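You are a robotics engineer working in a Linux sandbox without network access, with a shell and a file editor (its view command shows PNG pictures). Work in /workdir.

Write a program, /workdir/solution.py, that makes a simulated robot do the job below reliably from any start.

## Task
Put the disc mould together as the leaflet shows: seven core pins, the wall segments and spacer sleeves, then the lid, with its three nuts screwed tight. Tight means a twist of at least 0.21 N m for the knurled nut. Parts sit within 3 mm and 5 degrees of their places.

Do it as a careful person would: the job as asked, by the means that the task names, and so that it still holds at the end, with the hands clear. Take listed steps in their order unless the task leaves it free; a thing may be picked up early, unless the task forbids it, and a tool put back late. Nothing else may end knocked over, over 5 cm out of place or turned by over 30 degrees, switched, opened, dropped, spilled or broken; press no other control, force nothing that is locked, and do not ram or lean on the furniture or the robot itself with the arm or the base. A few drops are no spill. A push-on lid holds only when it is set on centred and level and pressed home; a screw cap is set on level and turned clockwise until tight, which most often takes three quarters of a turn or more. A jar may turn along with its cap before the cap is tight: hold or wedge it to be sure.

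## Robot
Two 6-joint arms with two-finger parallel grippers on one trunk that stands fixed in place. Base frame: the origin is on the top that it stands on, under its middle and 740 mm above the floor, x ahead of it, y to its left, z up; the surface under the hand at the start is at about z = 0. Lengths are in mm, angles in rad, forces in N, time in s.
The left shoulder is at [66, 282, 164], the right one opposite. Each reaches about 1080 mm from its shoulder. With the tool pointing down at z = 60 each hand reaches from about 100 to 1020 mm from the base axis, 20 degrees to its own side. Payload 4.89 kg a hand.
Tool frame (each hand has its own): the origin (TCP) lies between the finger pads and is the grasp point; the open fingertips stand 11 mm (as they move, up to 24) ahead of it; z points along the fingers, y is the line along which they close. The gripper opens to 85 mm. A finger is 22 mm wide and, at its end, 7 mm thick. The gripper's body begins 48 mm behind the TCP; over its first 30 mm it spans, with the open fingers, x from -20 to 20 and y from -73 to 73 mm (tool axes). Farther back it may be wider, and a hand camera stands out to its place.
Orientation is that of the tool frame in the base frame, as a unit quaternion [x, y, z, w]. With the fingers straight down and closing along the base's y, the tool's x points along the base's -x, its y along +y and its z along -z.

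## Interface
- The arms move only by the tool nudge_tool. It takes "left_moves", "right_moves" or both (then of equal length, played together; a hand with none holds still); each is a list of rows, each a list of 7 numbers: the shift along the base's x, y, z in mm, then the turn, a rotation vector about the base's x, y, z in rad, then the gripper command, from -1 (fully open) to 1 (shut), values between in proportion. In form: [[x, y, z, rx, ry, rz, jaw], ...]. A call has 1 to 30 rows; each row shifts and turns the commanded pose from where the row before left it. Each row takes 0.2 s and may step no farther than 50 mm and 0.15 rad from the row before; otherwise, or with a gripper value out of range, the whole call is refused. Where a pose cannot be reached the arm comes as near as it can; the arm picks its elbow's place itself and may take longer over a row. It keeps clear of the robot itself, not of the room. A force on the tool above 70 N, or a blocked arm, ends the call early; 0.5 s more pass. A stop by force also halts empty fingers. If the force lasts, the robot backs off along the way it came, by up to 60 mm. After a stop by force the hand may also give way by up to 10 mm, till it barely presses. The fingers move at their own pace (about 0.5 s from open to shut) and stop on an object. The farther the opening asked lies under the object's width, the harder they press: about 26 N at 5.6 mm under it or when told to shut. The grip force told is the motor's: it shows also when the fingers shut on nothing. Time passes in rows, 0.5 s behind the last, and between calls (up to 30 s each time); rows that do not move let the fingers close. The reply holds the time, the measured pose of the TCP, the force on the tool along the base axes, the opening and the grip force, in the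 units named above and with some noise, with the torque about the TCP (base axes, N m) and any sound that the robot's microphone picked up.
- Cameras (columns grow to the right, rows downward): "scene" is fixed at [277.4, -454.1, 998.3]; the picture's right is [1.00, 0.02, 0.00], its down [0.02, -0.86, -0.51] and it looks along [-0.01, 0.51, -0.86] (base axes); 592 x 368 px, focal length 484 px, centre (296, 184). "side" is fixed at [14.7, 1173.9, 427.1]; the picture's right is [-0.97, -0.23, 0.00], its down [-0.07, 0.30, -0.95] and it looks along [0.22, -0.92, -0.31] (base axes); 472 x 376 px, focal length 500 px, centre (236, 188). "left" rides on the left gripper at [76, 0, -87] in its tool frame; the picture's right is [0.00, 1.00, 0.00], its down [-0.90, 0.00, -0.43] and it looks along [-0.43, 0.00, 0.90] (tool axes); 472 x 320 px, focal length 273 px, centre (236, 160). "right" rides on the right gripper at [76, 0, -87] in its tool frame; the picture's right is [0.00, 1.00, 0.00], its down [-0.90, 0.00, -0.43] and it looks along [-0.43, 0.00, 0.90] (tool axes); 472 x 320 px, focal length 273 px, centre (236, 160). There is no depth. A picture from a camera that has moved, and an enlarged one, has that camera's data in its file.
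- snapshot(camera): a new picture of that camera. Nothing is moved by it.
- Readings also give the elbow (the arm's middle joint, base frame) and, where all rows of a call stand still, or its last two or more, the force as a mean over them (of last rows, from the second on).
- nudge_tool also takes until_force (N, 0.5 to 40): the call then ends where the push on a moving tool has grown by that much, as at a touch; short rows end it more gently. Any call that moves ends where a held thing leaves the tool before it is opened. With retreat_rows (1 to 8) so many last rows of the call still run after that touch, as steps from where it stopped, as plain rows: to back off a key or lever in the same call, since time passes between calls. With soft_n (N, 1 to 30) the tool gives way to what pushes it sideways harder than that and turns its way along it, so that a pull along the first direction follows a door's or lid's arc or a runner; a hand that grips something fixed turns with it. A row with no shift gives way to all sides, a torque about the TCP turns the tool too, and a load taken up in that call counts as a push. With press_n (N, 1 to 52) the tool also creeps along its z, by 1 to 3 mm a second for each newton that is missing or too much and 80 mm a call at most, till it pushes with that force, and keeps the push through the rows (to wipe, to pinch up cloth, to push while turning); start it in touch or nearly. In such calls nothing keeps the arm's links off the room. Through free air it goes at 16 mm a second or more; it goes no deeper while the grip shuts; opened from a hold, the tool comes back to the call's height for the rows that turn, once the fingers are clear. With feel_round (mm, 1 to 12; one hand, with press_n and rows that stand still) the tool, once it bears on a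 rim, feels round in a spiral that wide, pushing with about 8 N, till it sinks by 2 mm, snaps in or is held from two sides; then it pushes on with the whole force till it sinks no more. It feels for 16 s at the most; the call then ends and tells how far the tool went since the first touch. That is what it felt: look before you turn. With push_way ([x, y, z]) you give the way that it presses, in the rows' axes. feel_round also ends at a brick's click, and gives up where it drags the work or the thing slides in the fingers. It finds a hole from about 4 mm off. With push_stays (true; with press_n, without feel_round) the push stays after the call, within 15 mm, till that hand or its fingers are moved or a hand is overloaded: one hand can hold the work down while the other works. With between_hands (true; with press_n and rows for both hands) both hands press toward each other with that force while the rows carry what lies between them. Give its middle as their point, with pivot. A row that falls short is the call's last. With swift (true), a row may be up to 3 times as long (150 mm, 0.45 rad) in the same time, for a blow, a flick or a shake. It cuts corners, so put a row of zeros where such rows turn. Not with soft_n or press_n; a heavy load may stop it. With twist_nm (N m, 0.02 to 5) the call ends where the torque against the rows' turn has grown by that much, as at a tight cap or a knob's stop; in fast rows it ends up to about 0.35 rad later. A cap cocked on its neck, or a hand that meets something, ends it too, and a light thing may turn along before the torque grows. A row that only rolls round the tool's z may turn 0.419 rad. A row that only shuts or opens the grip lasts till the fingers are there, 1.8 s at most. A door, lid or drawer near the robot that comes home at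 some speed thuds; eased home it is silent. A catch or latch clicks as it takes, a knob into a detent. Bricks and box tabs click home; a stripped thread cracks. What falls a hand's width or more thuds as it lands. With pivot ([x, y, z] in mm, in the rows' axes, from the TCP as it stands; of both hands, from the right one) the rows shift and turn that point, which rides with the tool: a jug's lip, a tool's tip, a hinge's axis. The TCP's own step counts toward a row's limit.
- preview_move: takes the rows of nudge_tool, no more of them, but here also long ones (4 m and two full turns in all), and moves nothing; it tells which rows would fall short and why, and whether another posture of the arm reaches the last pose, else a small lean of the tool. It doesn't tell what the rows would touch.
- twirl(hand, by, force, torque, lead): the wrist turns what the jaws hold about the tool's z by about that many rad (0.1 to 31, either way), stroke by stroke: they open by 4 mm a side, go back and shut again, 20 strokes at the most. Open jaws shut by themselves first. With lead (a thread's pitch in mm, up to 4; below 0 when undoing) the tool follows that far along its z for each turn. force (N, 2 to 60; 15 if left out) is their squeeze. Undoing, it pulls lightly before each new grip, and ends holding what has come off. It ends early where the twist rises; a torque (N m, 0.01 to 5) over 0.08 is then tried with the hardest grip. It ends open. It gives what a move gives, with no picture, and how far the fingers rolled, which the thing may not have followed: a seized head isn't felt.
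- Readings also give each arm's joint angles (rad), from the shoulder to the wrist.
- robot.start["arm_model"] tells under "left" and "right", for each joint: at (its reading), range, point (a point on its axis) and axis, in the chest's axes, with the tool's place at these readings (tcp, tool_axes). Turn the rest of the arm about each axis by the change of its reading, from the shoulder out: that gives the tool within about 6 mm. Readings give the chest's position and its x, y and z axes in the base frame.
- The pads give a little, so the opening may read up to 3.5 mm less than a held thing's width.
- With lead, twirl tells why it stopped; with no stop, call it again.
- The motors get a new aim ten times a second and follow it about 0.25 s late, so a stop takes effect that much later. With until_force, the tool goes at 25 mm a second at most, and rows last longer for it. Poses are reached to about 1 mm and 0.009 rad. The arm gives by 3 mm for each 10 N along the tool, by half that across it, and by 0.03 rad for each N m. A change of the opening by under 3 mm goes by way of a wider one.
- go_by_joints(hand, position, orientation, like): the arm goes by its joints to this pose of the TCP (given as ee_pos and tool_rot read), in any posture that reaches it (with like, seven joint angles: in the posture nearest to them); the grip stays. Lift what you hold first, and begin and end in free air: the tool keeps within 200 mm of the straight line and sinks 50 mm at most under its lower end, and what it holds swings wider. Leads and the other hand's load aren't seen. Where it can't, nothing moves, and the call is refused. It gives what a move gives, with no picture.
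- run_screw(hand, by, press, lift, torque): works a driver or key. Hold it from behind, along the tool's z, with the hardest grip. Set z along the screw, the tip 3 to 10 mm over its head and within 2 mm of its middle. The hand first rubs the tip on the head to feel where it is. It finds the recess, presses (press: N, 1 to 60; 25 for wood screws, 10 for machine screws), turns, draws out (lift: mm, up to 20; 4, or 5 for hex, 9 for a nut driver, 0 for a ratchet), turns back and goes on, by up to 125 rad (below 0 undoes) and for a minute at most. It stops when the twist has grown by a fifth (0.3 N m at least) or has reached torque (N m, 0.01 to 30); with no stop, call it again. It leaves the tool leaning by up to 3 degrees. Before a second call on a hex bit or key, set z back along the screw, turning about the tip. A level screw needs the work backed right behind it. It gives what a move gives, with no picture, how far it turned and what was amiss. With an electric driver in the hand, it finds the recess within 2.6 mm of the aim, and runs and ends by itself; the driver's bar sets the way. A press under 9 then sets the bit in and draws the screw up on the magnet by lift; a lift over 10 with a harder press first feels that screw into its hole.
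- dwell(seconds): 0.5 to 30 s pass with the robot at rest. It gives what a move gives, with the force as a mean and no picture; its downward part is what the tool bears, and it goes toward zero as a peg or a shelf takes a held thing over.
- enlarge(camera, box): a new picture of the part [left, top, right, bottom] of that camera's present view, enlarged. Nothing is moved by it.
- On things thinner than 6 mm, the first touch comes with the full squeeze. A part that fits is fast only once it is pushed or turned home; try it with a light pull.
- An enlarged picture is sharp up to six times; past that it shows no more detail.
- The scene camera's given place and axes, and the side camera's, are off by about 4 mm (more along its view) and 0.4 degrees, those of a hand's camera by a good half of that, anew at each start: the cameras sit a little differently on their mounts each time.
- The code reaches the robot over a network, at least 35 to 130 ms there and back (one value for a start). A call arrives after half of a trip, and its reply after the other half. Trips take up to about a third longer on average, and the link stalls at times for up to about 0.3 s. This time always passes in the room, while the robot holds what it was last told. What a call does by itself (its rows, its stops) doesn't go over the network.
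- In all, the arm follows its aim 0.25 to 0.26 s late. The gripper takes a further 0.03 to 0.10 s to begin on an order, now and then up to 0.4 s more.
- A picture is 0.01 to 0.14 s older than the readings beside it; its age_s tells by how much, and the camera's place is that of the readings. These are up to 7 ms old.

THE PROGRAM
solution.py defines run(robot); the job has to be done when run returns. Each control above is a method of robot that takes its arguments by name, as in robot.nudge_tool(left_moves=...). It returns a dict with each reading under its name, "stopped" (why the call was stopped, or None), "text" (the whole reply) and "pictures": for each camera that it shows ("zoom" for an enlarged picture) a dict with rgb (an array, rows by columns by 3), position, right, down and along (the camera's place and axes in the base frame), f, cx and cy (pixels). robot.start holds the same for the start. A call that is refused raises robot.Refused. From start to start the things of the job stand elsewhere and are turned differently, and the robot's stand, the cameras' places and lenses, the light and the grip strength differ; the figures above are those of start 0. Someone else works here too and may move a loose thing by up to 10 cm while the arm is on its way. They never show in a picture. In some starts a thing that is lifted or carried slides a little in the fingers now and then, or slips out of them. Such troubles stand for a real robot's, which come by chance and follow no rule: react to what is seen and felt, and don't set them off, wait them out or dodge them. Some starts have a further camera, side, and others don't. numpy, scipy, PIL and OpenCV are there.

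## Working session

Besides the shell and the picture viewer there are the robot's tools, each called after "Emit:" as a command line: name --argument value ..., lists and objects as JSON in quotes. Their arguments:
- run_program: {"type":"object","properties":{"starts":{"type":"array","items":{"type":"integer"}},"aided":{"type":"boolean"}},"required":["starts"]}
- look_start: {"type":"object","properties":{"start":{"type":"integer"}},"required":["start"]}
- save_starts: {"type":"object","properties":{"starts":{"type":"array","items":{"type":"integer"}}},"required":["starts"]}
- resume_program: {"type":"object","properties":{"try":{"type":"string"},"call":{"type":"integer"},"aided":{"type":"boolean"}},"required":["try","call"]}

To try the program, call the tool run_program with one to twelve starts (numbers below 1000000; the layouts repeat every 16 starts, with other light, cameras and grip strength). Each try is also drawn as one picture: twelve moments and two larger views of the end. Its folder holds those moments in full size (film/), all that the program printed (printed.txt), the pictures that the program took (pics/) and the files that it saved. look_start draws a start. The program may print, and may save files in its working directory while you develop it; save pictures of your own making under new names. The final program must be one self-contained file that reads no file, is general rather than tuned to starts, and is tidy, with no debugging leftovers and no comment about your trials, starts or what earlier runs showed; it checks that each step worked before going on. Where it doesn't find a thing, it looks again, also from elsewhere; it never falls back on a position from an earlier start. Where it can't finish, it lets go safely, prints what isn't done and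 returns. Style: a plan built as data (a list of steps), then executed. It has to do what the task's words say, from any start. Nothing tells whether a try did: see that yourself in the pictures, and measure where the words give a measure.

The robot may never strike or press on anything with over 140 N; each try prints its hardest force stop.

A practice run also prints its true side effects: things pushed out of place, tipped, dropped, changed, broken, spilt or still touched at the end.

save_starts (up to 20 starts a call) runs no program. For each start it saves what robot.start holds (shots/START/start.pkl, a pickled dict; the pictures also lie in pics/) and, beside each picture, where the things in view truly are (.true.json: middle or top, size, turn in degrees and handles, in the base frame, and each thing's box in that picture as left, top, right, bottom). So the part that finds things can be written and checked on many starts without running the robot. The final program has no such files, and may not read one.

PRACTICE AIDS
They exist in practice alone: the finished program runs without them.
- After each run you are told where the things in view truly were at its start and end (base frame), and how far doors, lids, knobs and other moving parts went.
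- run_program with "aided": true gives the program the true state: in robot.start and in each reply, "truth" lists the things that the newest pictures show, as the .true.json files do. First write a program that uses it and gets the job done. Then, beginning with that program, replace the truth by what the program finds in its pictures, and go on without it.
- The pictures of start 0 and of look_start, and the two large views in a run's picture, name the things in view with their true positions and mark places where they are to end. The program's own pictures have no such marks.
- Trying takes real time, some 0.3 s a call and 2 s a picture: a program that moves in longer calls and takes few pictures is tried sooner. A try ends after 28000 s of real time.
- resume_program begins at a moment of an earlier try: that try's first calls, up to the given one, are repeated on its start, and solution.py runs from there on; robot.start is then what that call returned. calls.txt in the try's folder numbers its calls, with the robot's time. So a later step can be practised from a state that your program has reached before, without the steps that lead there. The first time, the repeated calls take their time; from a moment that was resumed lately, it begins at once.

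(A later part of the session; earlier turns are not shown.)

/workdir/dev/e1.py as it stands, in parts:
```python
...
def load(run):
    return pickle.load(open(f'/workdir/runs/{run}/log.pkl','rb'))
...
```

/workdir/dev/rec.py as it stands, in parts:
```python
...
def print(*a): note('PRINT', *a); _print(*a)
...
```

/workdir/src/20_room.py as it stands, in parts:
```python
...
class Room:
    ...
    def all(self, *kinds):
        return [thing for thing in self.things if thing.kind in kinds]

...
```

Emit:
run_program --starts '[60,61,62,63,64,65,66,67,68,69,70,71]'

```text
start 60: the program ran to its end; ended at 1235 s after 471 calls; force stops 0; side effects: none; picture: runs/028_start60/film.png
truly, at the start (base frame, mm): core pin middle [255.0, -36.0, 32.0], turned 90.0 degrees; core pin middle [255.0, -74.0, 32.0], turned 90.0 degrees; core pin middle [255.0, -112.0, 32.0], turned 90.0 degrees; core pin middle [255.0, -150.0, 32.0], turned 90.0 degrees; core pin middle [255.0, -188.0, 32.0], turned 90.0 degrees; core pin middle [255.0, -226.0, 32.0], turned 90.0 degrees; core pin middle [255.0, -264.0, 32.0], turned 90.0 degrees; wall segment middle [290.0, 11.0, 18.0], turned -2.0 degrees; spacer sleeve middle [570.0, -138.0, 18.0], turned 77.0 degrees; wall segment middle [347.0, -131.0, 18.0], turned -90.0 degrees; spacer sleeve middle [456.0, -53.0, 18.0], turned -54.0 degrees; wall segment middle [385.0, -411.0, 18.0], turned 60.0 degrees; spacer sleeve middle [516.0, -258.0, 18.0], turned 26.0 degrees; mould lid middle [450.0, 533.0, 19.0], turned -20.0 degrees; knurled nut middle [236.0, 270.0, 8.0], turned -47.0 degrees; knurled nut middle [183.0, 176.0, 8.0], turned 160.0 degrees
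truly, at the end (base frame, mm): core pin middle [380.0, 150.0, 31.0], turned 90.0 degrees; core pin middle [413.0, 169.0, 31.0], turned 90.0 degrees; core pin middle [380.0, 188.0, 31.0], turned 105.0 degrees; core pin middle [347.0, 169.0, 31.0], turned 104.0 degrees; core pin middle [347.0, 131.0, 31.0], turned 90.0 degrees; core pin middle [380.0, 112.0, 31.0], turned 105.0 degrees; core pin middle [413.0, 131.0, 31.0], turned 150.0 degrees; wall segment middle [444.0, 151.0, 32.0], turned -90.0 degrees; spacer sleeve middle [324.0, 248.0, 32.0], turned -173.0 degrees; wall segment middle [348.0, 206.0, 32.0], turned 30.0 degrees; spacer sleeve middle [493.0, 150.0, 32.0], turned -84.0 degrees; wall segment middle [347.0, 95.0, 32.0], turned 149.0 degrees; spacer sleeve middle [324.0, 53.0, 32.0], turned 69.0 degrees; mould lid middle [399.0, 150.0, 69.0], turned -90.0 degrees; knurled nut middle [493.0, 150.0, 64.0], turned -96.0 degrees; knurled nut middle [323.0, 248.0, 64.0], turned 135.0 degrees
nut 1 is down and holds a twist of 0.33 N m
nut 2 is down and holds a twist of 0.33 N m
nut 3 is down and holds a twist of 0.33 N m
The mould is together and its nuts are tight.

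start 61: the program ran to its end; ended at 1191 s after 462 calls; force stops 0; side effects: none; picture: runs/028_start61/film.png
truly, at the start (base frame, mm): core pin middle [255.0, -86.0, 32.0], turned 90.0 degrees; core pin middle [255.0, -124.0, 32.0], turned 90.0 degrees; core pin middle [255.0, -162.0, 32.0], turned 90.0 degrees; core pin middle [255.0, -200.0, 32.0], turned 90.0 degrees; core pin middle [255.0, -238.0, 32.0], turned 90.0 degrees; core pin middle [255.0, -276.0, 32.0], turned 90.0 degrees; core pin middle [255.0, -314.0, 32.0], turned 90.0 degrees; wall segment middle [324.0, -134.0, 18.0], turned -87.0 degrees; spacer sleeve middle [192.0, 72.0, 18.0], turned -123.0 degrees; wall segment middle [414.0, -171.0, 18.0], turned -90.0 degrees; spacer sleeve middle [567.0, -307.0, 18.0], turned -93.0 degrees; wall segment middle [493.0, -110.0, 18.0], turned -96.0 degrees; spacer sleeve middle [116.0, -32.0, 18.0], turned -123.0 degrees; mould lid middle [351.0, 435.0, 19.0], turned -106.0 degrees; knurled nut middle [191.0, -23.0, 8.0], turned -35.0 degrees; knurled nut middle [416.0, 260.0, 8.0], turned -108.0 degrees
truly, at the end (base frame, mm): core pin middle [380.0, 100.0, 31.0], turned 90.0 degrees; core pin middle [413.0, 119.0, 31.0], turned 90.0 degrees; core pin middle [380.0, 138.0, 31.0], turned 105.0 degrees; core pin middle [347.0, 119.0, 31.0], turned 105.0 degrees; core pin middle [347.0, 81.0, 31.0], turned 90.0 degrees; core pin middle [380.0, 62.0, 31.0], turned 105.0 degrees; core pin middle [413.0, 81.0, 31.0], turned -150.0 degrees; wall segment middle [444.0, 101.0, 32.0], turned -90.0 degrees; spacer sleeve middle [493.0, 100.0, 32.0], turned 177.0 degrees; wall segment middle [348.0, 44.0, 32.0], turned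 150.0 degrees; spacer sleeve middle [324.0, 2.0, 32.0], turned -49.0 degrees; wall segment middle [348.0, 156.0, 32.0], turned 30.0 degrees; spacer sleeve middle [323.0, 198.0, 32.0], turned 161.0 degrees; mould lid middle [370.0, 84.0, 69.0], turned 150.0 degrees; knurled nut middle [324.0, 2.0, 64.0], turned -44.0 degrees; knurled nut middle [493.0, 100.0, 64.0], turned 172.0 degrees
nut 1 is down and holds a twist of 0.33 N m
nut 2 is down and holds a twist of 0.33 N m
nut 3 is down and holds a twist of 0.33 N m
The mould is together and its nuts are tight.

start 62: the program ran to its end; ended at 1240 s after 472 calls; force stops 0; side effects: none; picture: runs/028_start62/film.png
truly, at the start (base frame, mm): core pin middle [255.0, -36.0, 32.0], turned 90.0 degrees; core pin middle [255.0, -74.0, 32.0], turned 90.0 degrees; core pin middle [255.0, -112.0, 32.0], turned 90.0 degrees; core pin middle [255.0, -150.0, 32.0], turned 90.0 degrees; core pin middle [255.0, -188.0, 32.0], turned 90.0 degrees; core pin middle [255.0, -226.0, 32.0], turned 90.0 degrees; core pin middle [255.0, -264.0, 32.0], turned 90.0 degrees; wall segment middle [340.0, -82.0, 18.0], turned -89.0 degrees; spacer sleeve middle [69.0, 61.0, 18.0], turned 97.0 degrees; wall segment middle [523.0, -160.0, 18.0], turned -169.0 degrees; spacer sleeve middle [183.0, -191.0, 18.0], turned 83.0 degrees; wall segment middle [366.0, -377.0, 18.0], turned 150.0 degrees; spacer sleeve middle [627.0, -263.0, 18.0], turned 67.0 degrees; mould lid middle [396.0, 442.0, 19.0], turned -80.0 degrees; knurled nut middle [221.0, 506.0, 8.0], turned 29.0 degrees; knurled nut middle [129.0, 200.0, 8.0], turned -129.0 degrees
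truly, at the end (base frame, mm): core pin middle [413.0, 169.0, 31.0], turned 90.0 degrees; core pin middle [380.0, 188.0, 31.0], turned 105.0 degrees; core pin middle [347.0, 169.0, 31.0], turned 104.0 degrees; core pin middle [347.0, 131.0, 31.0], turned 89.0 degrees; core pin middle [380.0, 112.0, 31.0], turned 105.0 degrees; core pin middle [413.0, 131.0, 31.0], turned 150.0 degrees; wall segment middle [444.0, 150.0, 32.0], turned -91.0 degrees; spacer sleeve middle [323.0, 248.0, 32.0], turned 8.0 degrees; wall segment middle [349.0, 206.0, 32.0], turned 29.0 degrees; spacer sleeve middle [323.0, 52.0, 32.0], turned 99.0 degrees; wall segment middle [348.0, 95.0, 32.0], turned 150.0 degrees; spacer sleeve middle [494.0, 150.0, 32.0], turned 82.0 degrees; mould lid middle [399.0, 151.0, 69.0], turned -90.0 degrees; knurled nut middle [323.0, 52.0, 64.0], turned -40.0 degrees; knurled nut middle [493.0, 150.0, 64.0], turned 169.0 degrees; knurled nut middle [323.0, 248.0, 64.0], turned -97.0 degrees
nut 1 is down and holds a twist of 0.33 N m
nut 2 is down and holds a twist of 0.33 N m
nut 3 is down and holds a twist of 0.33 N m
The mould is together and its nuts are tight.

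start 63: the program ran to its end; ended at 1218 s after 475 calls; force stops 0; side effects: none; picture: runs/028_start63/film.png
truly, at the start (base frame, mm): core pin middle [255.0, -186.0, 32.0], turned 90.0 degrees; core pin middle [255.0, -224.0, 32.0], turned 90.0 degrees; core pin middle [255.0, -262.0, 32.0], turned 90.0 degrees; core pin middle [255.0, -300.0, 32.0], turned 90.0 degrees; core pin middle [255.0, -338.0, 32.0], turned 90.0 degrees; core pin middle [255.0, -376.0, 32.0], turned 90.0 degrees; core pin middle [255.0, -414.0, 32.0], turned 90.0 degrees; wall segment middle [392.0, -288.0, 18.0], turned -92.0 degrees; spacer sleeve middle [490.0, -283.0, 18.0], turned 106.0 degrees; wall segment middle [105.0, -123.0, 18.0], turned -69.0 degrees; spacer sleeve middle [177.0, -258.0, 18.0], turned 38.0 degrees; wall segment middle [568.0, -352.0, 18.0], turned 103.0 degrees; spacer sleeve middle [347.0, -437.0, 18.0], turned -54.0 degrees; mould lid middle [472.0, 403.0, 19.0], turned 177.0 degrees; knurled nut middle [439.0, 198.0, 8.0], turned 52.0 degrees; knurled nut middle [183.0, 128.0, 8.0], turned -151.0 degrees
truly, at the end (base frame, mm): core pin middle [380.0, 0.0, 31.0], turned 90.0 degrees; core pin middle [413.0, 19.0, 31.0], turned 90.0 degrees; core pin middle [380.0, 38.0, 31.0], turned 104.0 degrees; core pin middle [347.0, 19.0, 31.0], turned 105.0 degrees; core pin middle [347.0, -19.0, 31.0], turned -150.0 degrees; core pin middle [380.0, -38.0, 31.0], turned 105.0 degrees; core pin middle [413.0, -19.0, 31.0], turned 105.0 degrees; wall segment middle [348.0, 56.0, 32.0], turned 30.0 degrees; spacer sleeve middle [492.0, 0.0, 32.0], turned 142.0 degrees; wall segment middle [444.0, 0.0, 32.0], turned -90.0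 degrees; spacer sleeve middle [324.0, 97.0, 32.0], turned 53.0 degrees; wall segment middle [348.0, -55.0, 32.0], turned 150.0 degrees; spacer sleeve middle [323.0, -98.0, 32.0], turned 37.0 degrees; mould lid middle [370.0, -16.0, 69.0], turned 150.0 degrees; knurled nut middle [493.0, 0.0, 64.0], turned 3.0 degrees; knurled nut middle [323.0, 98.0, 64.0], turned -159.0 degrees
nut 1 is down and holds a twist of 0.33 N m
nut 2 is down and holds a twist of 0.33 N m
nut 3 is down and holds a twist of 0.33 N m
The mould is together and its nuts are tight.

start 64: the program ran to its end; ended at 1211 s after 471 calls; force stops 0; side effects: none; picture: runs/028_start64/film.png
truly, at the start (base frame, mm): core pin middle [255.0, 14.0, 32.0], turned 90.0 degrees; wall segment middle [380.0, -49.0, 18.0], turned 139.0 degrees; spacer sleeve middle [193.0, -12.0, 18.0], turned 31.0 degrees; wall segment middle [108.0, -125.0, 18.0], turned 63.0 degrees; spacer sleeve middle [401.0, -186.0, 18.0], turned -110.0 degrees; wall segment middle [555.0, -137.0, 18.0], turned 136.0 degrees; spacer sleeve middle [519.0, 103.0, 18.0], turned -46.0 degrees; mould lid middle [409.0, 453.0, 19.0], turned 92.0 degrees; knurled nut middle [233.0, 99.0, 8.0], turned 102.0 degrees; knurled nut middle [214.0, 301.0, 8.0], turned -180.0 degrees; knurled nut middle [358.0, 613.0, 8.0], turned 19.0 degrees; leaflet middle [659.0, 231.0, 133.0], turned -91.0 degrees
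truly, at the end (base frame, mm): core pin middle [380.0, 238.0, 31.0], turned 106.0 degrees; core pin middle [347.0, 219.0, 31.0], turned 106.0 degrees; core pin middle [347.0, 181.0, 31.0], turned 91.0 degrees; core pin middle [380.0, 162.0, 31.0], turned 106.0 degrees; core pin middle [413.0, 181.0, 31.0], turned 136.0 degrees; wall segment middle [444.0, 200.0, 32.0], turned -90.0 degrees; spacer sleeve middle [323.0, 298.0, 32.0], turned 98.0 degrees; wall segment middle [348.0, 145.0, 32.0], turned 150.0 degrees; spacer sleeve middle [324.0, 102.0, 32.0], turned -79.0 degrees; wall segment middle [348.0, 255.0, 32.0], turned 30.0 degrees; spacer sleeve middle [493.0, 201.0, 32.0], turned -76.0 degrees; mould lid middle [371.0, 216.0, 69.0], turned 30.0 degrees; knurled nut middle [493.0, 200.0, 64.0], turned 98.0 degrees; knurled nut middle [323.0, 298.0, 64.0], turned 142.0 degrees; knurled nut middle [323.0, 102.0, 64.0], turned -96.0 degrees
nut 1 is down and holds a twist of 0.33 N m
nut 2 is down and holds a twist of 0.33 N m
nut 3 is down and holds a twist of 0.33 N m
The mould is together and its nuts are tight.

start 65: the program ran to its end; ended at 1253 s after 491 calls; force stops 0; side effects: none; picture: runs/028_start65/film.png
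truly, at the start (base frame, mm): core pin middle [205.0, -236.0, 32.0], turned 90.0 degrees; core pin middle [205.0, -274.0, 32.0], turned 90.0 degrees; core pin middle [205.0, -312.0, 32.0], turned 90.0 degrees; core pin middle [205.0, -350.0, 32.0], turned 90.0 degrees; core pin middle [205.0, -388.0, 32.0], turned 90.0 degrees; core pin middle [205.0, -426.0, 32.0], turned 90.0 degrees; core pin middle [205.0, -464.0, 32.0], turned 90.0 degrees; wall segment middle [-10.0, -184.0, 18.0], turned -60.0 degrees; spacer sleeve middle [263.0, -220.0, 18.0], turned -7.0 degrees; wall segment middle [371.0, -349.0, 18.0], turned 138.0 degrees; spacer sleeve middle [289.0, -523.0, 18.0], turned -176.0 degrees; wall segment middle [557.0, -386.0, 18.0], turned -42.0 degrees; spacer sleeve middle [265.0, -277.0, 18.0], turned -128.0 degrees; mould lid middle [380.0, 172.0, 19.0], turned 87.0 degrees; knurled nut middle [111.0, -65.0, 8.0], turned -23.0 degrees; knurled nut middle [72.0, 141.0, 8.0], turned 75.0 degrees
truly, at the end (base frame, mm): core pin middle [330.0, -50.0, 31.0], turned 61.0 degrees; core pin middle [363.0, -31.0, 31.0], turned 135.0 degrees; core pin middle [330.0, -12.0, 31.0], turned 120.0 degrees; core pin middle [297.0, -31.0, 31.0], turned 135.0 degrees; core pin middle [297.0, -69.0, 31.0], turned 135.0 degrees; core pin middle [330.0, -88.0, 31.0], turned -180.0 degrees; core pin middle [363.0, -69.0, 31.0], turned 89.0 degrees; wall segment middle [298.0, 5.0, 32.0], turned 30.0 degrees; spacer sleeve middle [443.0, -49.0, 32.0], turned -22.0 degrees; wall segment middle [394.0, -50.0, 32.0], turned -90.0 degrees; spacer sleeve middle [273.0, -148.0, 32.0], turned -54.0 degrees; wall segment middle [297.0, -105.0, 32.0], turned 150.0 degrees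; spacer sleeve middle [273.0, 48.0, 32.0], turned -19.0 degrees; mould lid middle [321.0, -33.0, 69.0], turned 30.0 degrees; knurled nut middle [443.0, -50.0, 64.0], turned -131.0 degrees; knurled nut middle [274.0, -148.0, 64.0], turned -11.0 degrees
fit sleeve 2: a sleeve was not between the fingers
nut 1 is down and holds a twist of 0.33 N m
nut 2 is down and holds a twist of 0.33 N m
nut 3 is down and holds a twist of 0.33 N m
The mould is together and its nuts are tight.

start 66: the program ran to its end; ended at 1304 s after 532 calls; force stops 0; side effects: none; picture: runs/028_start66/film.png
truly, at the start (base frame, mm): core pin middle [255.0, -86.0, 32.0], turned 90.0 degrees; core pin middle [255.0, -124.0, 32.0], turned 90.0 degrees; core pin middle [255.0, -162.0, 32.0], turned 90.0 degrees; core pin middle [255.0, -200.0, 32.0], turned 90.0 degrees; core pin middle [255.0, -238.0, 32.0], turned 90.0 degrees; core pin middle [255.0, -276.0, 32.0], turned 90.0 degrees; core pin middle [255.0, -314.0, 32.0], turned 90.0 degrees; wall segment middle [121.0, -109.0, 18.0], turned 56.0 degrees; spacer sleeve middle [237.0, -403.0, 18.0], turned 46.0 degrees; wall segment middle [382.0, -390.0, 18.0], turned -11.0 degrees; spacer sleeve middle [644.0, -287.0, 18.0], turned 143.0 degrees; wall segment middle [366.0, -205.0, 18.0], turned -60.0 degrees; spacer sleeve middle [310.0, -55.0, 18.0], turned 33.0 degrees; mould lid middle [460.0, 481.0, 19.0], turned 51.0 degrees; knurled nut middle [195.0, 39.0, 8.0], turned -68.0 degrees; knurled nut middle [385.0, 291.0, 8.0], turned -72.0 degrees
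truly, at the end (base frame, mm): core pin middle [380.0, 100.0, 31.0], turned 91.0 degrees; core pin middle [413.0, 119.0, 31.0], turned 89.0 degrees; core pin middle [380.0, 138.0, 31.0], turned 105.0 degrees; core pin middle [347.0, 119.0, 31.0], turned 105.0 degrees; core pin middle [347.0, 81.0, 31.0], turned 90.0 degrees; core pin middle [380.0, 62.0, 31.0], turned 110.0 degrees; core pin middle [413.0, 81.0, 31.0], turned -150.0 degrees; wall segment middle [348.0, 156.0, 32.0], turned 30.0 degrees; spacer sleeve middle [323.0, 3.0, 32.0], turned -9.0 degrees; wall segment middle [349.0, 44.0, 32.0], turned 150.0 degrees; spacer sleeve middle [324.0, 199.0, 32.0], turned -96.0 degrees; wall segment middle [444.0, 100.0, 32.0], turned -90.0 degrees; spacer sleeve middle [493.0, 100.0, 32.0], turned -13.0 degrees; mould lid middle [371.0, 117.0, 69.0], turned 30.0 degrees; knurled nut middle [324.0, 2.0, 64.0], turned -109.0 degrees; knurled nut middle [493.0, 100.0, 64.0], turned -121.0 degrees
fit segment 3: a segment slipped out of the right hand
put nut 1 on: a nut slipped out of the left hand
nut 1 is down and holds a twist of 0.33 N m
nut 2 is down and holds a twist of 0.33 N m
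nut 3 is down and holds a twist of 0.33 N m
The mould is together and its nuts are tight.

start 67: the program ran to its end; ended at 1325 s after 521 calls; force stops 0; side effects: none; picture: runs/028_start67/film.png
truly, at the start (base frame, mm): core pin middle [205.0, -186.0, 32.0], turned 90.0 degrees; core pin middle [205.0, -224.0, 32.0], turned 90.0 degrees; core pin middle [205.0, -262.0, 32.0], turned 90.0 degrees; core pin middle [205.0, -300.0, 32.0], turned 90.0 degrees; core pin middle [205.0, -338.0, 32.0], turned 90.0 degrees; core pin middle [205.0, -376.0, 32.0], turned 90.0 degrees; core pin middle [205.0, -414.0, 32.0], turned 90.0 degrees; wall segment middle [24.0, -205.0, 18.0], turned -92.0 degrees; spacer sleeve middle [283.0, -152.0, 18.0], turned -87.0 degrees; wall segment middle [526.0, -498.0, 18.0], turned -48.0 degrees; spacer sleeve middle [285.0, -283.0, 18.0], turned -48.0 degrees; wall segment middle [410.0, -304.0, 18.0], turned 17.0 degrees; spacer sleeve middle [169.0, -318.0, 18.0], turned 103.0 degrees; mould lid middle [265.0, 384.0, 19.0], turned 90.0 degrees; knurled nut middle [156.0, 131.0, 8.0], turned -8.0 degrees; knurled nut middle [302.0, 178.0, 8.0], turned 39.0 degrees
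truly, at the end (base frame, mm): core pin middle [330.0, 0.0, 31.0], turned 90.0 degrees; core pin middle [363.0, 19.0, 31.0], turned 90.0 degrees; core pin middle [330.0, 38.0, 31.0], turned -158.0 degrees; core pin middle [297.0, 19.0, 31.0], turned 90.0 degrees; core pin middle [297.0, -19.0, 31.0], turned 105.0 degrees; core pin middle [330.0, -38.0, 31.0], turned 150.0 degrees; core pin middle [363.0, -19.0, 31.0], turned -180.0 degrees; wall segment middle [394.0, 0.0, 32.0], turned -90.0 degrees; spacer sleeve middle [443.0, 0.0, 32.0], turned -145.0 degrees; wall segment middle [298.0, -55.0, 32.0], turned 150.0 degrees; spacer sleeve middle [274.0, 99.0, 32.0], turned 72.0 degrees; wall segment middle [298.0, 55.0, 32.0], turned 30.0 degrees; spacer sleeve middle [273.0, -98.0, 32.0], turned 174.0 degrees; mould lid middle [321.0, 16.0, 69.0], turned 30.0 degrees; knurled nut middle [273.0, 98.0, 64.0], turned -33.0 degrees; knurled nut middle [443.0, 0.0, 64.0], turned -23.0 degrees
fit segment 1: a segment was not between the fingers
nut 1 is down and holds a twist of 0.33 N m
nut 2 is down and holds a twist of 0.33 N m
nut 3 is down and holds a twist of 0.33 N m
The mould is together and its nuts are tight.

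start 68: the program ran to its end; ended at 1313 s after 531 calls; force stops 0; side effects: none; picture: runs/028_start68/film.png
truly, at the start (base frame, mm): core pin middle [255.0, -86.0, 32.0], turned 90.0 degrees; core pin middle [255.0, -124.0, 32.0], turned 90.0 degrees; core pin middle [255.0, -162.0, 32.0], turned 90.0 degrees; core pin middle [255.0, -200.0, 32.0], turned 90.0 degrees; core pin middle [255.0, -238.0, 32.0], turned 90.0 degrees; core pin middle [255.0, -276.0, 32.0], turned 90.0 degrees; core pin middle [255.0, -314.0, 32.0], turned 90.0 degrees; wall segment middle [396.0, -143.0, 18.0], turned -68.0 degrees; spacer sleeve middle [403.0, -268.0, 18.0], turned -67.0 degrees; wall segment middle [367.0, -376.0, 18.0], turned 34.0 degrees; spacer sleeve middle [229.0, 35.0, 18.0], turned 29.0 degrees; wall segment middle [560.0, -196.0, 18.0], turned -2.0 degrees; spacer sleeve middle [523.0, -25.0, 18.0], turned 127.0 degrees; mould lid middle [449.0, 503.0, 19.0], turned -17.0 degrees; knurled nut middle [240.0, 252.0, 8.0], turned -3.0 degrees; knurled nut middle [342.0, 300.0, 8.0], turned 175.0 degrees
truly, at the end (base frame, mm): core pin middle [380.0, 100.0, 31.0], turned 91.0 degrees; core pin middle [413.0, 119.0, 31.0], turned 90.0 degrees; core pin middle [380.0, 138.0, 31.0], turned 105.0 degrees; core pin middle [347.0, 119.0, 31.0], turned 110.0 degrees; core pin middle [347.0, 81.0, 31.0], turned 90.0 degrees; core pin middle [380.0, 62.0, 31.0], turned 105.0 degrees; core pin middle [413.0, 81.0, 31.0], turned -150.0 degrees; wall segment middle [444.0, 100.0, 32.0], turned -91.0 degrees; spacer sleeve middle [323.0, 2.0, 32.0], turned -22.0 degrees; wall segment middle [346.0, 45.0, 32.0], turned 149.0 degrees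; spacer sleeve middle [323.0, 198.0, 32.0], turned 82.0 degrees; wall segment middle [348.0, 156.0, 32.0], turned 29.0 degrees; spacer sleeve middle [493.0, 101.0, 32.0], turned 98.0 degrees; mould lid middle [399.0, 100.0, 69.0], turned -90.0 degrees; knurled nut middle [323.0, 198.0, 64.0], turned -28.0 degrees; knurled nut middle [493.0, 100.0, 64.0], turned 127.0 degrees
fit pin 4: a pin slipped out of the right hand
fit segment 1: a segment was not between the fingers
nut 1 is down and holds a twist of 0.33 N m
nut 2 is down and holds a twist of 0.33 N m
nut 3 is down and holds a twist of 0.33 N m
The mould is together and its nuts are tight.

start 69: the program ran to its end; ended at 1558 s after 668 calls; force stops 0; side effects: none; picture: runs/028_start69/film.png
truly, at the start (base frame, mm): core pin middle [255.0, -414.0, 32.0], turned 90.0 degrees; wall segment middle [363.0, -346.0, 18.0], turned -83.0 degrees; spacer sleeve middle [181.0, -374.0, 18.0], turned -30.0 degrees; wall segment middle [105.0, -175.0, 18.0], turned 63.0 degrees; spacer sleeve middle [452.0, -407.0, 18.0], turned 77.0 degrees; wall segment middle [373.0, -181.0, 18.0], turned 147.0 degrees; spacer sleeve middle [487.0, -145.0, 18.0], turned -124.0 degrees; mould lid middle [301.0, 398.0, 19.0], turned 33.0 degrees; knurled nut middle [156.0, 208.0, 8.0], turned -70.0 degrees; knurled nut middle [336.0, 205.0, 8.0], turned 139.0 degrees; knurled nut middle [185.0, 21.0, 8.0], turned -108.0 degrees; leaflet middle [643.0, 68.0, 133.0], turned -89.0 degrees
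truly, at the end (base frame, mm): core pin middle [380.0, 0.0, 31.0], turned 90.0 degrees; core pin middle [413.0, 19.0, 31.0], turned 90.0 degrees; core pin middle [413.0, -19.0, 31.0], turned 106.0 degrees; wall segment middle [348.0, -56.0, 32.0], turned 151.0 degrees; spacer sleeve middle [323.0, 98.0, 32.0], turned 54.0 degrees; wall segment middle [348.0, 55.0, 32.0], turned 30.0 degrees; spacer sleeve middle [323.0, -98.0, 32.0], turned 112.0 degrees; wall segment middle [444.0, 0.0, 32.0], turned -90.0 degrees; spacer sleeve middle [493.0, 1.0, 32.0], turned -93.0 degrees; mould lid middle [370.0, 17.0, 69.0], turned 30.0 degrees; knurled nut middle [324.0, -98.0, 64.0], turned -143.0 degrees; knurled nut middle [493.0, 0.0, 64.0], turned -137.0 degrees; knurled nut middle [323.0, 98.0, 64.0], turned -146.0 degrees
fit sleeve 3: a sleeve slipped out of the right hand
fit sleeve 3: a sleeve slipped out of the right hand
fit sleeve 3: a sleeve slipped out of the right hand
put nut 1 on: a nut slipped out of the right hand
nut 1 is down and holds a twist of 0.33 N m
nut 2 is down and holds a twist of 0.33 N m
nut 3 is down and holds a twist of 0.33 N m
The mould is together and its nuts are tight.

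start 70: the program ran to its end; ended at 1275 s after 512 calls; force stops 0; side effects: none; picture: runs/028_start70/film.png
truly, at the start (base frame, mm): core pin middle [255.0, -36.0, 32.0], turned 90.0 degrees; core pin middle [255.0, -74.0, 32.0], turned 90.0 degrees; core pin middle [255.0, -112.0, 32.0], turned 90.0 degrees; core pin middle [255.0, -150.0, 32.0], turned 90.0 degrees; core pin middle [255.0, -188.0, 32.0], turned 90.0 degrees; core pin middle [255.0, -226.0, 32.0], turned 90.0 degrees; core pin middle [255.0, -264.0, 32.0], turned 90.0 degrees; wall segment middle [344.0, -155.0, 18.0], turned 84.0 degrees; wall segment middle [433.0, -148.0, 18.0], turned -97.0 degrees; spacer sleeve middle [337.0, -368.0, 18.0], turned -33.0 degrees; wall segment middle [579.0, -223.0, 18.0], turned 0.0 degrees; spacer sleeve middle [187.0, -71.0, 18.0], turned -43.0 degrees; mould lid middle [459.0, 556.0, 19.0], turned -101.0 degrees; knurled nut middle [255.0, 323.0, 8.0], turned -136.0 degrees; knurled nut middle [489.0, 260.0, 8.0], turned 17.0 degrees; knurled nut middle [218.0, 212.0, 8.0], turned -25.0 degrees
truly, at the end (base frame, mm): core pin middle [380.0, 150.0, 31.0], turned 89.0 degrees; core pin middle [413.0, 169.0, 31.0], turned 89.0 degrees; core pin middle [380.0, 112.0, 31.0], turned 104.0 degrees; core pin middle [413.0, 131.0, 31.0], turned 149.0 degrees; wall segment middle [348.0, 206.0, 32.0], turned 29.0 degrees; spacer sleeve middle [324.0, 248.0, 32.0], turned -9.0 degrees; wall segment middle [444.0, 149.0, 32.0], turned -91.0 degrees; spacer sleeve middle [323.0, 53.0, 32.0], turned 21.0 degrees; wall segment middle [347.0, 95.0, 32.0], turned 149.0 degrees; spacer sleeve middle [493.0, 149.0, 32.0],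 turned -73.0 degrees; mould lid middle [371.0, 134.0, 69.0], turned 150.0 degrees; knurled nut middle [324.0, 248.0, 64.0], turned -161.0 degrees; knurled nut middle [493.0, 150.0, 64.0], turned -61.0 degrees; knurled nut middle [324.0, 52.0, 64.0], turned -62.0 degrees
fit segment 3: a segment was not between the fingers
nut 1 is down and holds a twist of 0.33 N m
nut 2 is down and holds a twist of 0.33 N m
nut 3 is down and holds a twist of 0.33 N m
The mould is together and its nuts are tight.

start 71: the program ran to its end; ended at 1358 s after 533 calls; force stops 0; side effects: none; picture: runs/028_start71/film.png
truly, at the start (base frame, mm): core pin middle [255.0, -86.0, 32.0], turned 90.0 degrees; core pin middle [255.0, -162.0, 32.0], turned 90.0 degrees; core pin middle [255.0, -200.0, 32.0], turned 90.0 degrees; wall segment middle [371.0, -377.0, 18.0], turned -37.0 degrees; spacer sleeve middle [320.0, -152.0, 18.0], turned -81.0 degrees; wall segment middle [403.0, -182.0, 18.0], turned -90.0 degrees; spacer sleeve middle [579.0, -188.0, 18.0], turned -35.0 degrees; wall segment middle [486.0, -155.0, 18.0], turned -87.0 degrees; spacer sleeve middle [57.0, -140.0, 18.0], turned -29.0 degrees; mould lid middle [441.0, 469.0, 19.0], turned 164.0 degrees; knurled nut middle [107.0, 183.0, 8.0], turned -125.0 degrees; knurled nut middle [250.0, 208.0, 8.0], turned 153.0 degrees; knurled nut middle [191.0, 314.0, 8.0], turned 87.0 degrees; leaflet middle [657.0, 79.0, 133.0], turned -86.0 degrees
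truly, at the end (base frame, mm): core pin middle [380.0, 138.0, 31.0], turned 105.0 degrees; core pin middle [347.0, 119.0, 31.0], turned 106.0 degrees; core pin middle [347.0, 81.0, 31.0], turned 90.0 degrees; core pin middle [380.0, 62.0, 31.0], turned 105.0 degrees; core pin middle [413.0, 81.0, 31.0], turned -152.0 degrees; wall segment middle [349.0, 44.0, 32.0], turned 150.0 degrees; spacer sleeve middle [323.0, 197.0, 32.0], turned -7.0 degrees; wall segment middle [348.0, 155.0, 32.0], turned 30.0 degrees; spacer sleeve middle [493.0, 100.0, 32.0], turned -36.0 degrees; wall segment middle [444.0, 100.0, 32.0], turned -90.0 degrees; spacer sleeve middle [323.0, 2.0, 32.0], turned -29.0 degrees; mould lid middle [370.0, 84.0, 69.0], turned 150.0 degrees; knurled nut middle [323.0, 198.0, 64.0], turned -164.0 degrees; knurled nut middle [324.0, 2.0, 64.0], turned -163.0 degrees; knurled nut middle [493.0, 100.0, 64.0], turned 26.0 degrees
put nut 1 on: a nut slipped out of the left hand
put nut 1 on: a nut slipped out of the left hand
nut 1 is down and holds a twist of 0.33 N m
nut 2 is down and holds a twist of 0.33 N m
nut 3 is down and holds a twist of 0.33 N m
The mould is together and its nuts are tight.
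```

View /workdir/runs/028_start69/film.png

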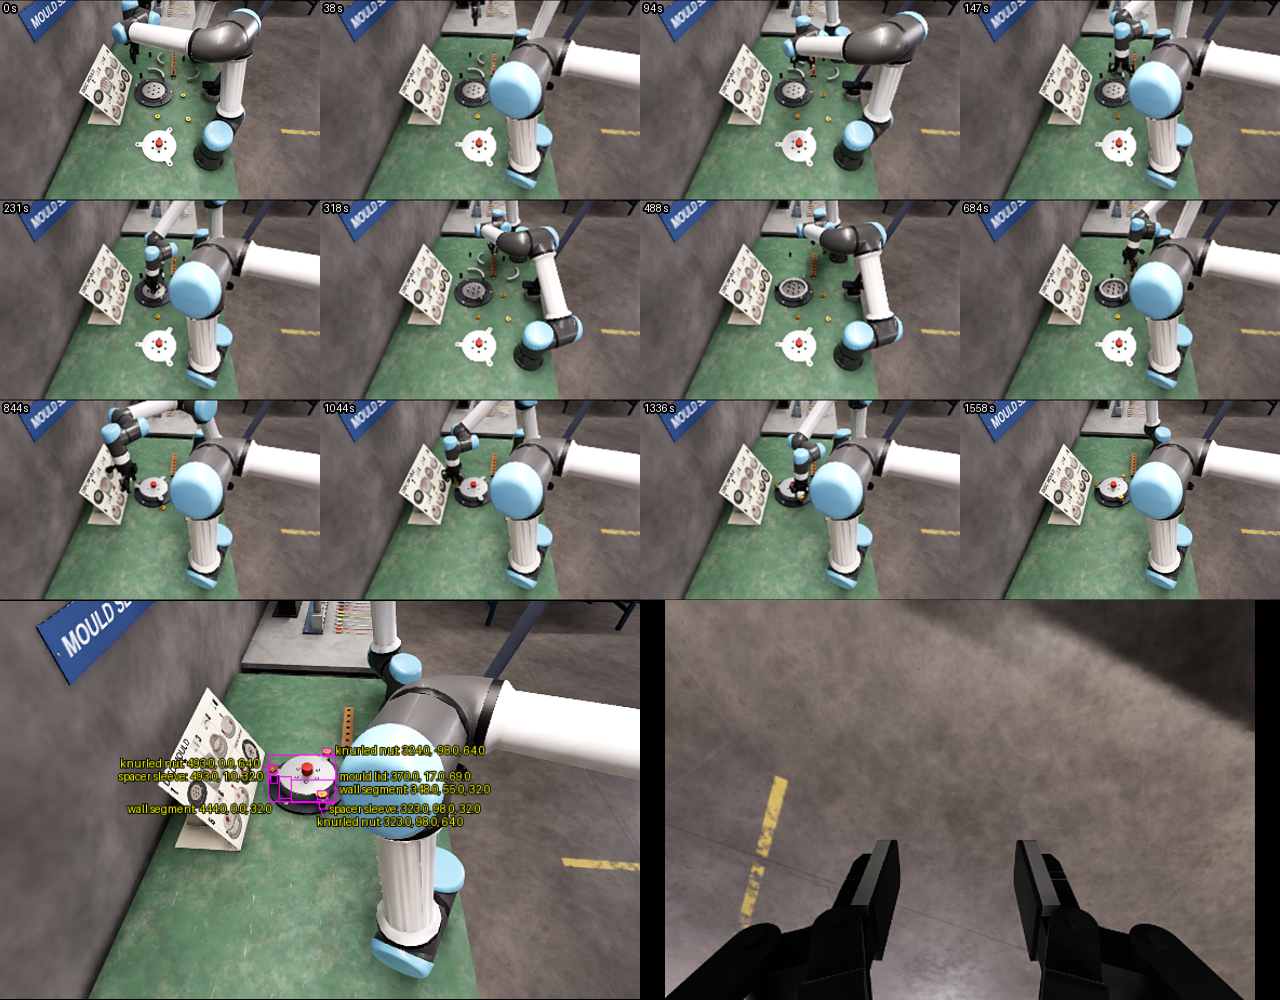

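```bash
cd /workdir; ls runs/028_start69 runs/028_start69/film; cat dev/sheet.py; for s in 65 67 68 70; do echo $s $(ls runs/028_start$s/pics/*.png | wc -l); done; ls runs/028_start67/pics/*.png | xargs -n1 basename | tr '\n' ' '
```

```text
runs/028_start69:
calls.txt
film
film.png
pics
printed.txt
solution.py

runs/028_start69/film:
00_0s.png
01_38s.png
02_94s.png
03_147s.png
04_231s.png
05_318s.png
06_488s.png
07_684s.png
08_844s.png
09_1044s.png
10_1336s.png
11_1558s.png
import sys
from PIL import Image, ImageDraw
import glob
run=sys.argv[1]; ids=sys.argv[2:]
ims=[]
for i in ids:
    f=glob.glob(f"/workdir/runs/{run}/pics/{int(i):03d}_*.png")[0]
    im=Image.open(f).convert("RGB"); ImageDraw.Draw(im).text((3,3),i,fill=(255,255,0)); ims.append(im)
W=max(i.width for i in ims);H=max(i.height for i in ims);c=3
S=Image.new("RGB",(W*c,H*((len(ims)+c-1)//c)))
for k,im in enumerate(ims): S.paste(im,(W*(k%c),H*(k//c)))
S.save("/tmp/a.png"); print(S.size)
65 85
67 91
68 95
70 91
000_left.png 000_right.png 000_scene.png 000_side.png 011_right.png 014_right.png 018_right.png 021_right.png 027_right.png 037_left.png 040_left.png 044_left.png 047_left.png 053_left.png 059_zoom.png 062_zoom.png 066_zoom.png 069_zoom.png 073_zoom.png 082_zoom.png 086_zoom.png 089_zoom.png 092_zoom.png 096_zoom.png 100_zoom.png 111_zoom.png 119_zoom.png 123_zoom.png 134_zoom.png 142_zoom.png 145_zoom.png 156_zoom.png 164_zoom.png 174_zoom.png 185_zoom.png 192_zoom.png 195_zoom.png 206_zoom.png 214_zoom.png 217_zoom.png 228_zoom.png 235_zoom.png 239_zoom.png 249_zoom.png 257_zoom.png 260_zoom.png 273_left.png 276_left.png 279_left.png 284_zoom.png 287_zoom.png 290_zoom.png 295_zoom.png 298_zoom.png 301_zoom.png 305_zoom.png 316_zoom.png 323_zoom.png 327_zoom.png 337_zoom.png 346_zoom.png 352_zoom.png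 364_zoom.png 371_zoom.png 374_zoom.png 385_zoom.png 392_zoom.png 395_zoom.png 406_zoom.png 413_zoom.png 422_zoom.png 432_zoom.png 439_zoom.png 448_zoom.png 458_zoom.png 466_zoom.png 469_zoom.png 479_zoom.png 486_zoom.png 489_right.png 502_zoom.png 505_zoom.png 515_zoom.png 523_zoom.png 526_right.png 538_zoom.png 541_zoom.png 552_zoom.png 559_zoom.png 562_right.png 574_zoom.png 
```

```bash
cd /workdir/dev; cat > ends.py <<'EOF'
import sys,glob,json,os
import numpy as np
from PIL import Image, ImageDraw
runs=sorted(glob.glob(f'/workdir/runs/{sys.argv[1]}_start*'))
def tag(f,t):
    im=Image.open(f).convert('RGB').resize((380,258)); ImageDraw.Draw(im).text((3,3),t,fill=(255,255,0)); return im
def red(f):
    a=np.asarray(Image.open(f).convert('RGB')).astype(int); return ((a[...,0]>2*a[...,1])&(a[...,0]>90)).mean()
A=[];B=[]
for r in runs:
    fs=sorted(glob.glob(r+'/pics/*.png'),key=lambda f:int(os.path.basename(f).split('_')[0])); s=r.split('start')[1]
    zs=[f for f in fs if 'zoom' in f]
    k=next(i for i,f in enumerate(zs) if i>40 and red(f)>0.01 and red(zs[i+1])>0.003)
    # the last seat view of a segment: the widest of the views before the lid that look at the mould
    def info(f):
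        j=json.load(open(f[:-4]+'.json')); return j
    lidpos=np.array(info(zs[k+2])['position'])
    c=[f for f in zs[30:k] if np.linalg.norm((np.array(info(f)['position'])-lidpos)[:2])<190 and info(f)['f']<520]
    A.append(tag(zs[k+2],s+' lid on')); B.append(tag(zs[-1],s+' last nut'))
for name,ims in (('a',A),('b',B)):
    S=Image.new('RGB',(380*4,258*((len(ims)+3)//4)))
    for k,im in enumerate(ims): S.paste(im,(380*(k%4),258*(k//4)))
    S.save(f'/tmp/{name}.png')
EOF
cat ../runs/028_start67/pics/574_zoom.json; python ends.py 028
```

```text
{"position": [239.9, -163.0, 255.4], "right": [-0.8734, 0.4866, 0.0164], "down": [0.4484, 0.791, 0.4163], "along": [0.1896, 0.3709, -0.9091], "f": 1052.9, "cx": 247.6, "cy": 231.3, "age_s": 0.037}Traceback (most recent call last):
  File "/workdir/dev/ends.py", line 13, in <module>
    k=next(i for i,f in enumerate(zs) if i>40 and red(f)>0.01 and red(zs[i+1])>0.003)
StopIteration
```

```bash
cd /workdir/dev; cat > ends.py <<'EOF'
import sys,glob,os
from PIL import Image, ImageDraw
runs=sorted(glob.glob(f'/workdir/runs/{sys.argv[1]}_start*'))
def tag(f,t):
    im=Image.open(f).convert('RGB'); ImageDraw.Draw(im).text((3,3),t,fill=(255,255,0)); return im
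A=[];B=[]
for r in runs:
    fs=sorted(glob.glob(r+'/pics/*.png'),key=lambda f:int(os.path.basename(f).split('_')[0])); s=r.split('start')[1]
    A.append(tag([f for f in fs if 'zoom' not in f][-1],s)); B.append(tag([f for f in fs if 'zoom' in f][-1],s).resize((295,200)))
for name,ims in (('a',A),('b',B)):
    w,h=ims[0].size; S=Image.new('RGB',(w*4,h*((len(ims)+3)//4)))
    for k,im in enumerate(ims): S.paste(im,(w*(k%4),h*(k//4)))
    S.save(f'/tmp/{name}.png')
EOF
python ends.py 028
```

```text
(no output)
```

View /tmp/a.png

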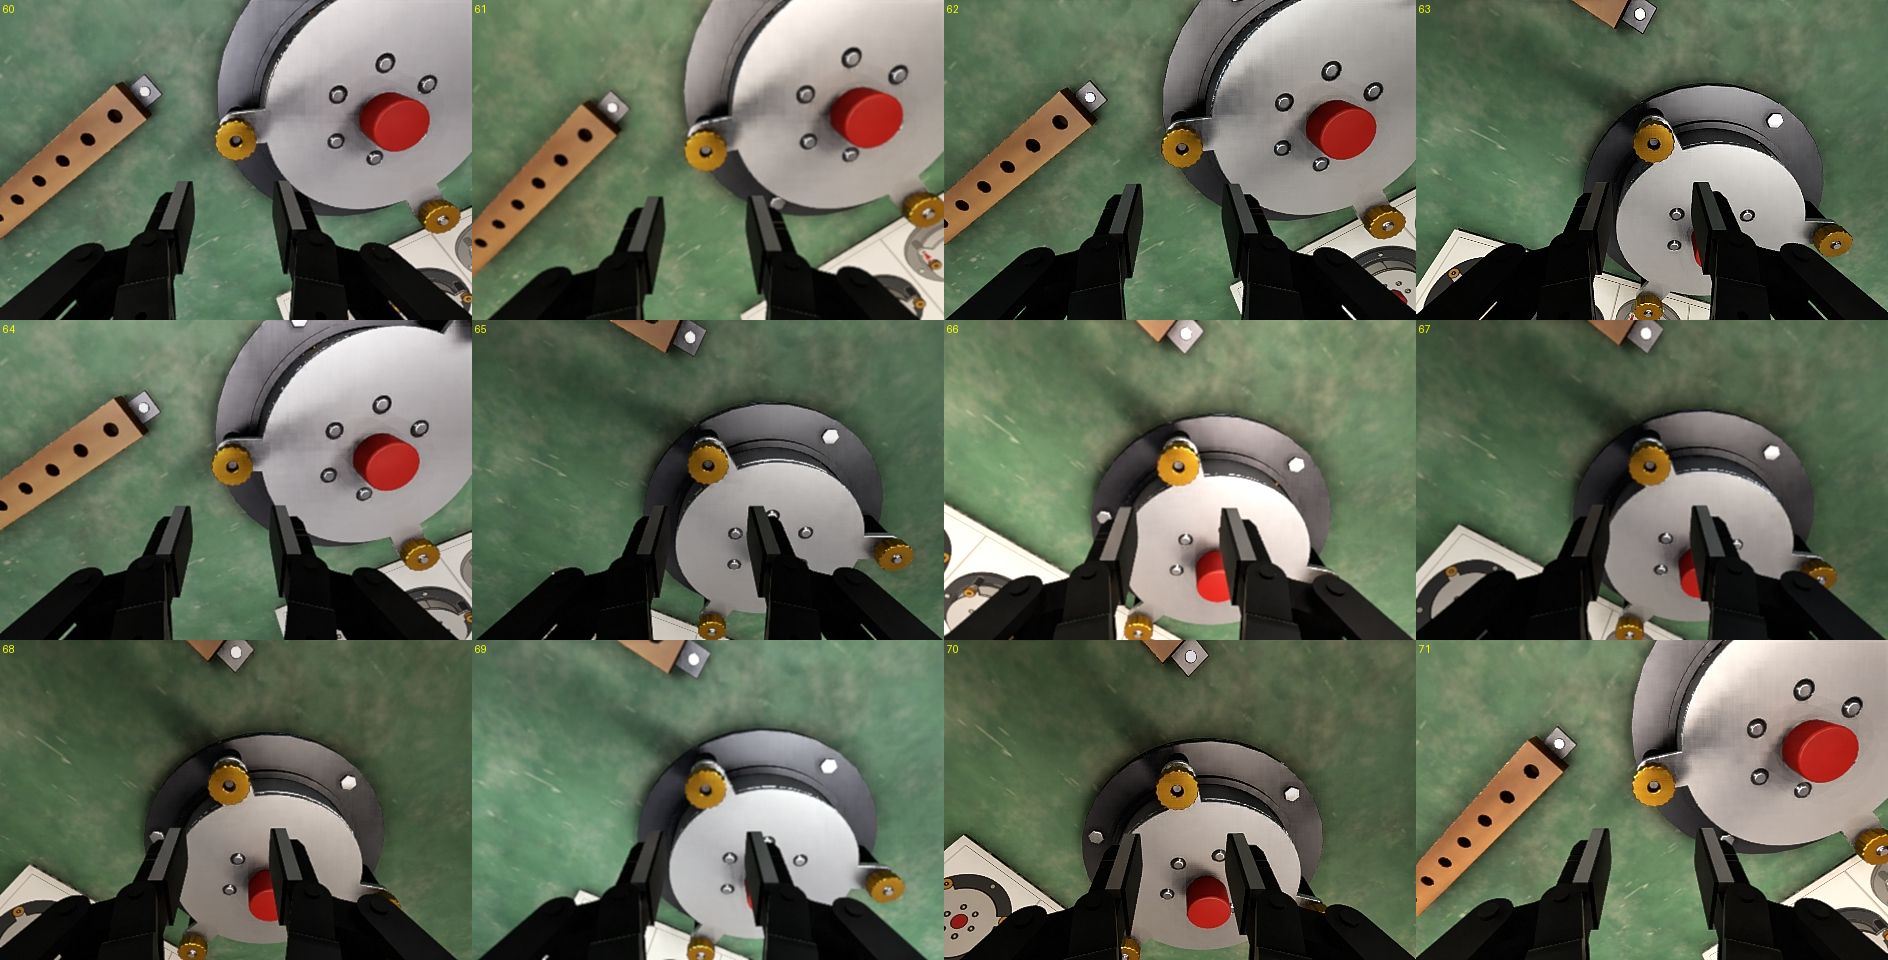

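View /tmp/b.png

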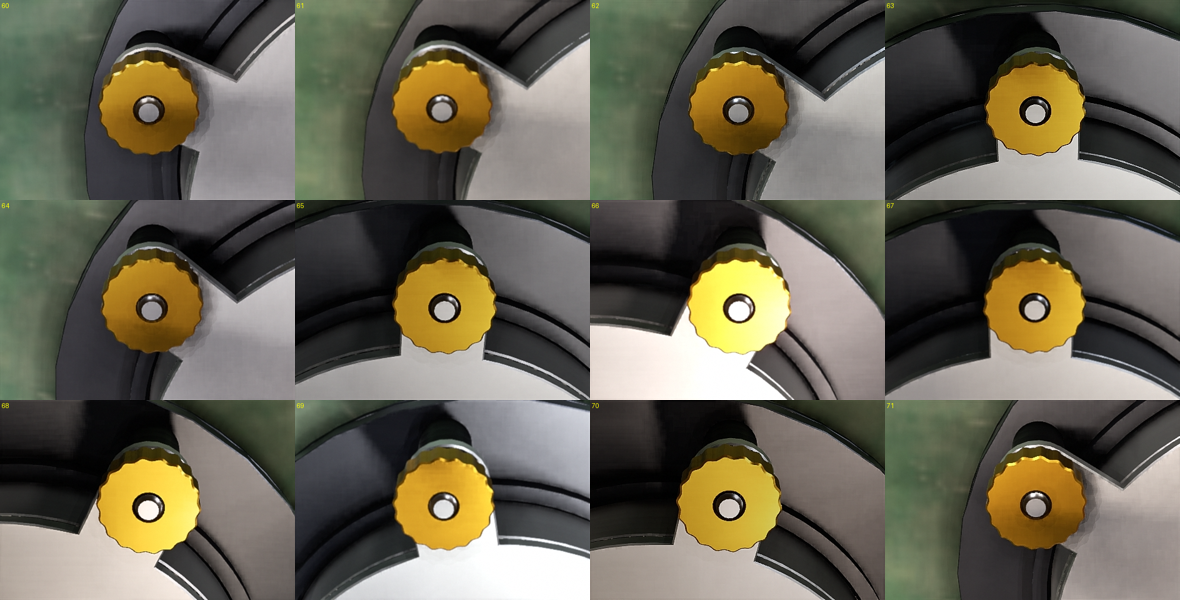

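```bash
cd /workdir/dev; python - <<'EOF'
import glob,os,json
import numpy as np
from PIL import Image, ImageDraw
def files(s): return sorted(glob.glob(f'/workdir/runs/028_start{s}/pics/*.png'),key=lambda f:int(os.path.basename(f).split('_')[0]))
def tag(f,t):
    im=Image.open(f).convert('RGB'); ImageDraw.Draw(im).text((3,3),t+' '+os.path.basename(f),fill=(255,255,0)); return im
def proj(f,p):
    j=json.load(open(f[:-4]+'.json')); d=np.array(p,float)-j['position']
    z=d@j['along']; return np.array([j['cx']+j['f']*(d@j['right'])/z, j['cy']+j['f']*(d@j['down'])/z])
def sheet(ims,name,c):
    w,h=ims[0].size; S=Image.new('RGB',(w*c,h*((len(ims)+c-1)//c)))
    for k,im in enumerate(ims): S.paste(im,(w*(k%c),h*(k//c)))
    S.save(name)
A=[]
for s,m in ((62,(380,150)),(64,(380,200)),(69,(380,0)),(70,(380,150)),(71,(380,100))):
    zs=[f for f in files(s) if 'zoom' in f][31:]
    ok=[f for f in zs[:24] if all(10<proj(f,(m[0]+38*np.cos(a),m[1]+38*np.sin(a),58))[0]<462 and 10<proj(f,(m[0]+38*np.cos(a),m[1]+38*np.sin(a),58))[1]<310 for a in np.arange(.52,6.28,1.047))]
    print(s,[os.path.basename(f) for f in ok])
    A+=[tag(f,str(s)) for f in (ok+ok+zs[1:3])[:2]]
sheet(A,'/tmp/a.png',4)
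B=[]
for s in (67,68,70):
    fs=files(s); idx=[i for i,f in enumerate(fs) if i>30 and 'zoom' not in f and 'zoom' in fs[i-1] and i+2<len(fs) and 'zoom' not in fs[i+1]]
    i=idx[-1]; B+=[tag(f,str(s)) for f in fs[i-1:i+2]]
sheet(B,'/tmp/b.png',3)
EOF
```

```text
62 ['265_zoom.png', '272_zoom.png', '287_zoom.png', '295_zoom.png', '310_zoom.png', '317_zoom.png', '399_zoom.png', '406_zoom.png']
64 ['266_zoom.png', '273_zoom.png', '287_zoom.png', '295_zoom.png', '309_zoom.png', '316_zoom.png', '396_zoom.png', '403_zoom.png']
69 ['271_zoom.png', '278_zoom.png', '292_zoom.png', '300_zoom.png', '315_zoom.png', '322_zoom.png']
70 ['266_zoom.png', '273_zoom.png', '287_zoom.png', '295_zoom.png', '352_zoom.png', '360_zoom.png']
71 ['266_zoom.png', '273_zoom.png', '287_zoom.png', '296_zoom.png', '311_zoom.png', '318_zoom.png', '398_zoom.png', '405_zoom.png']
```

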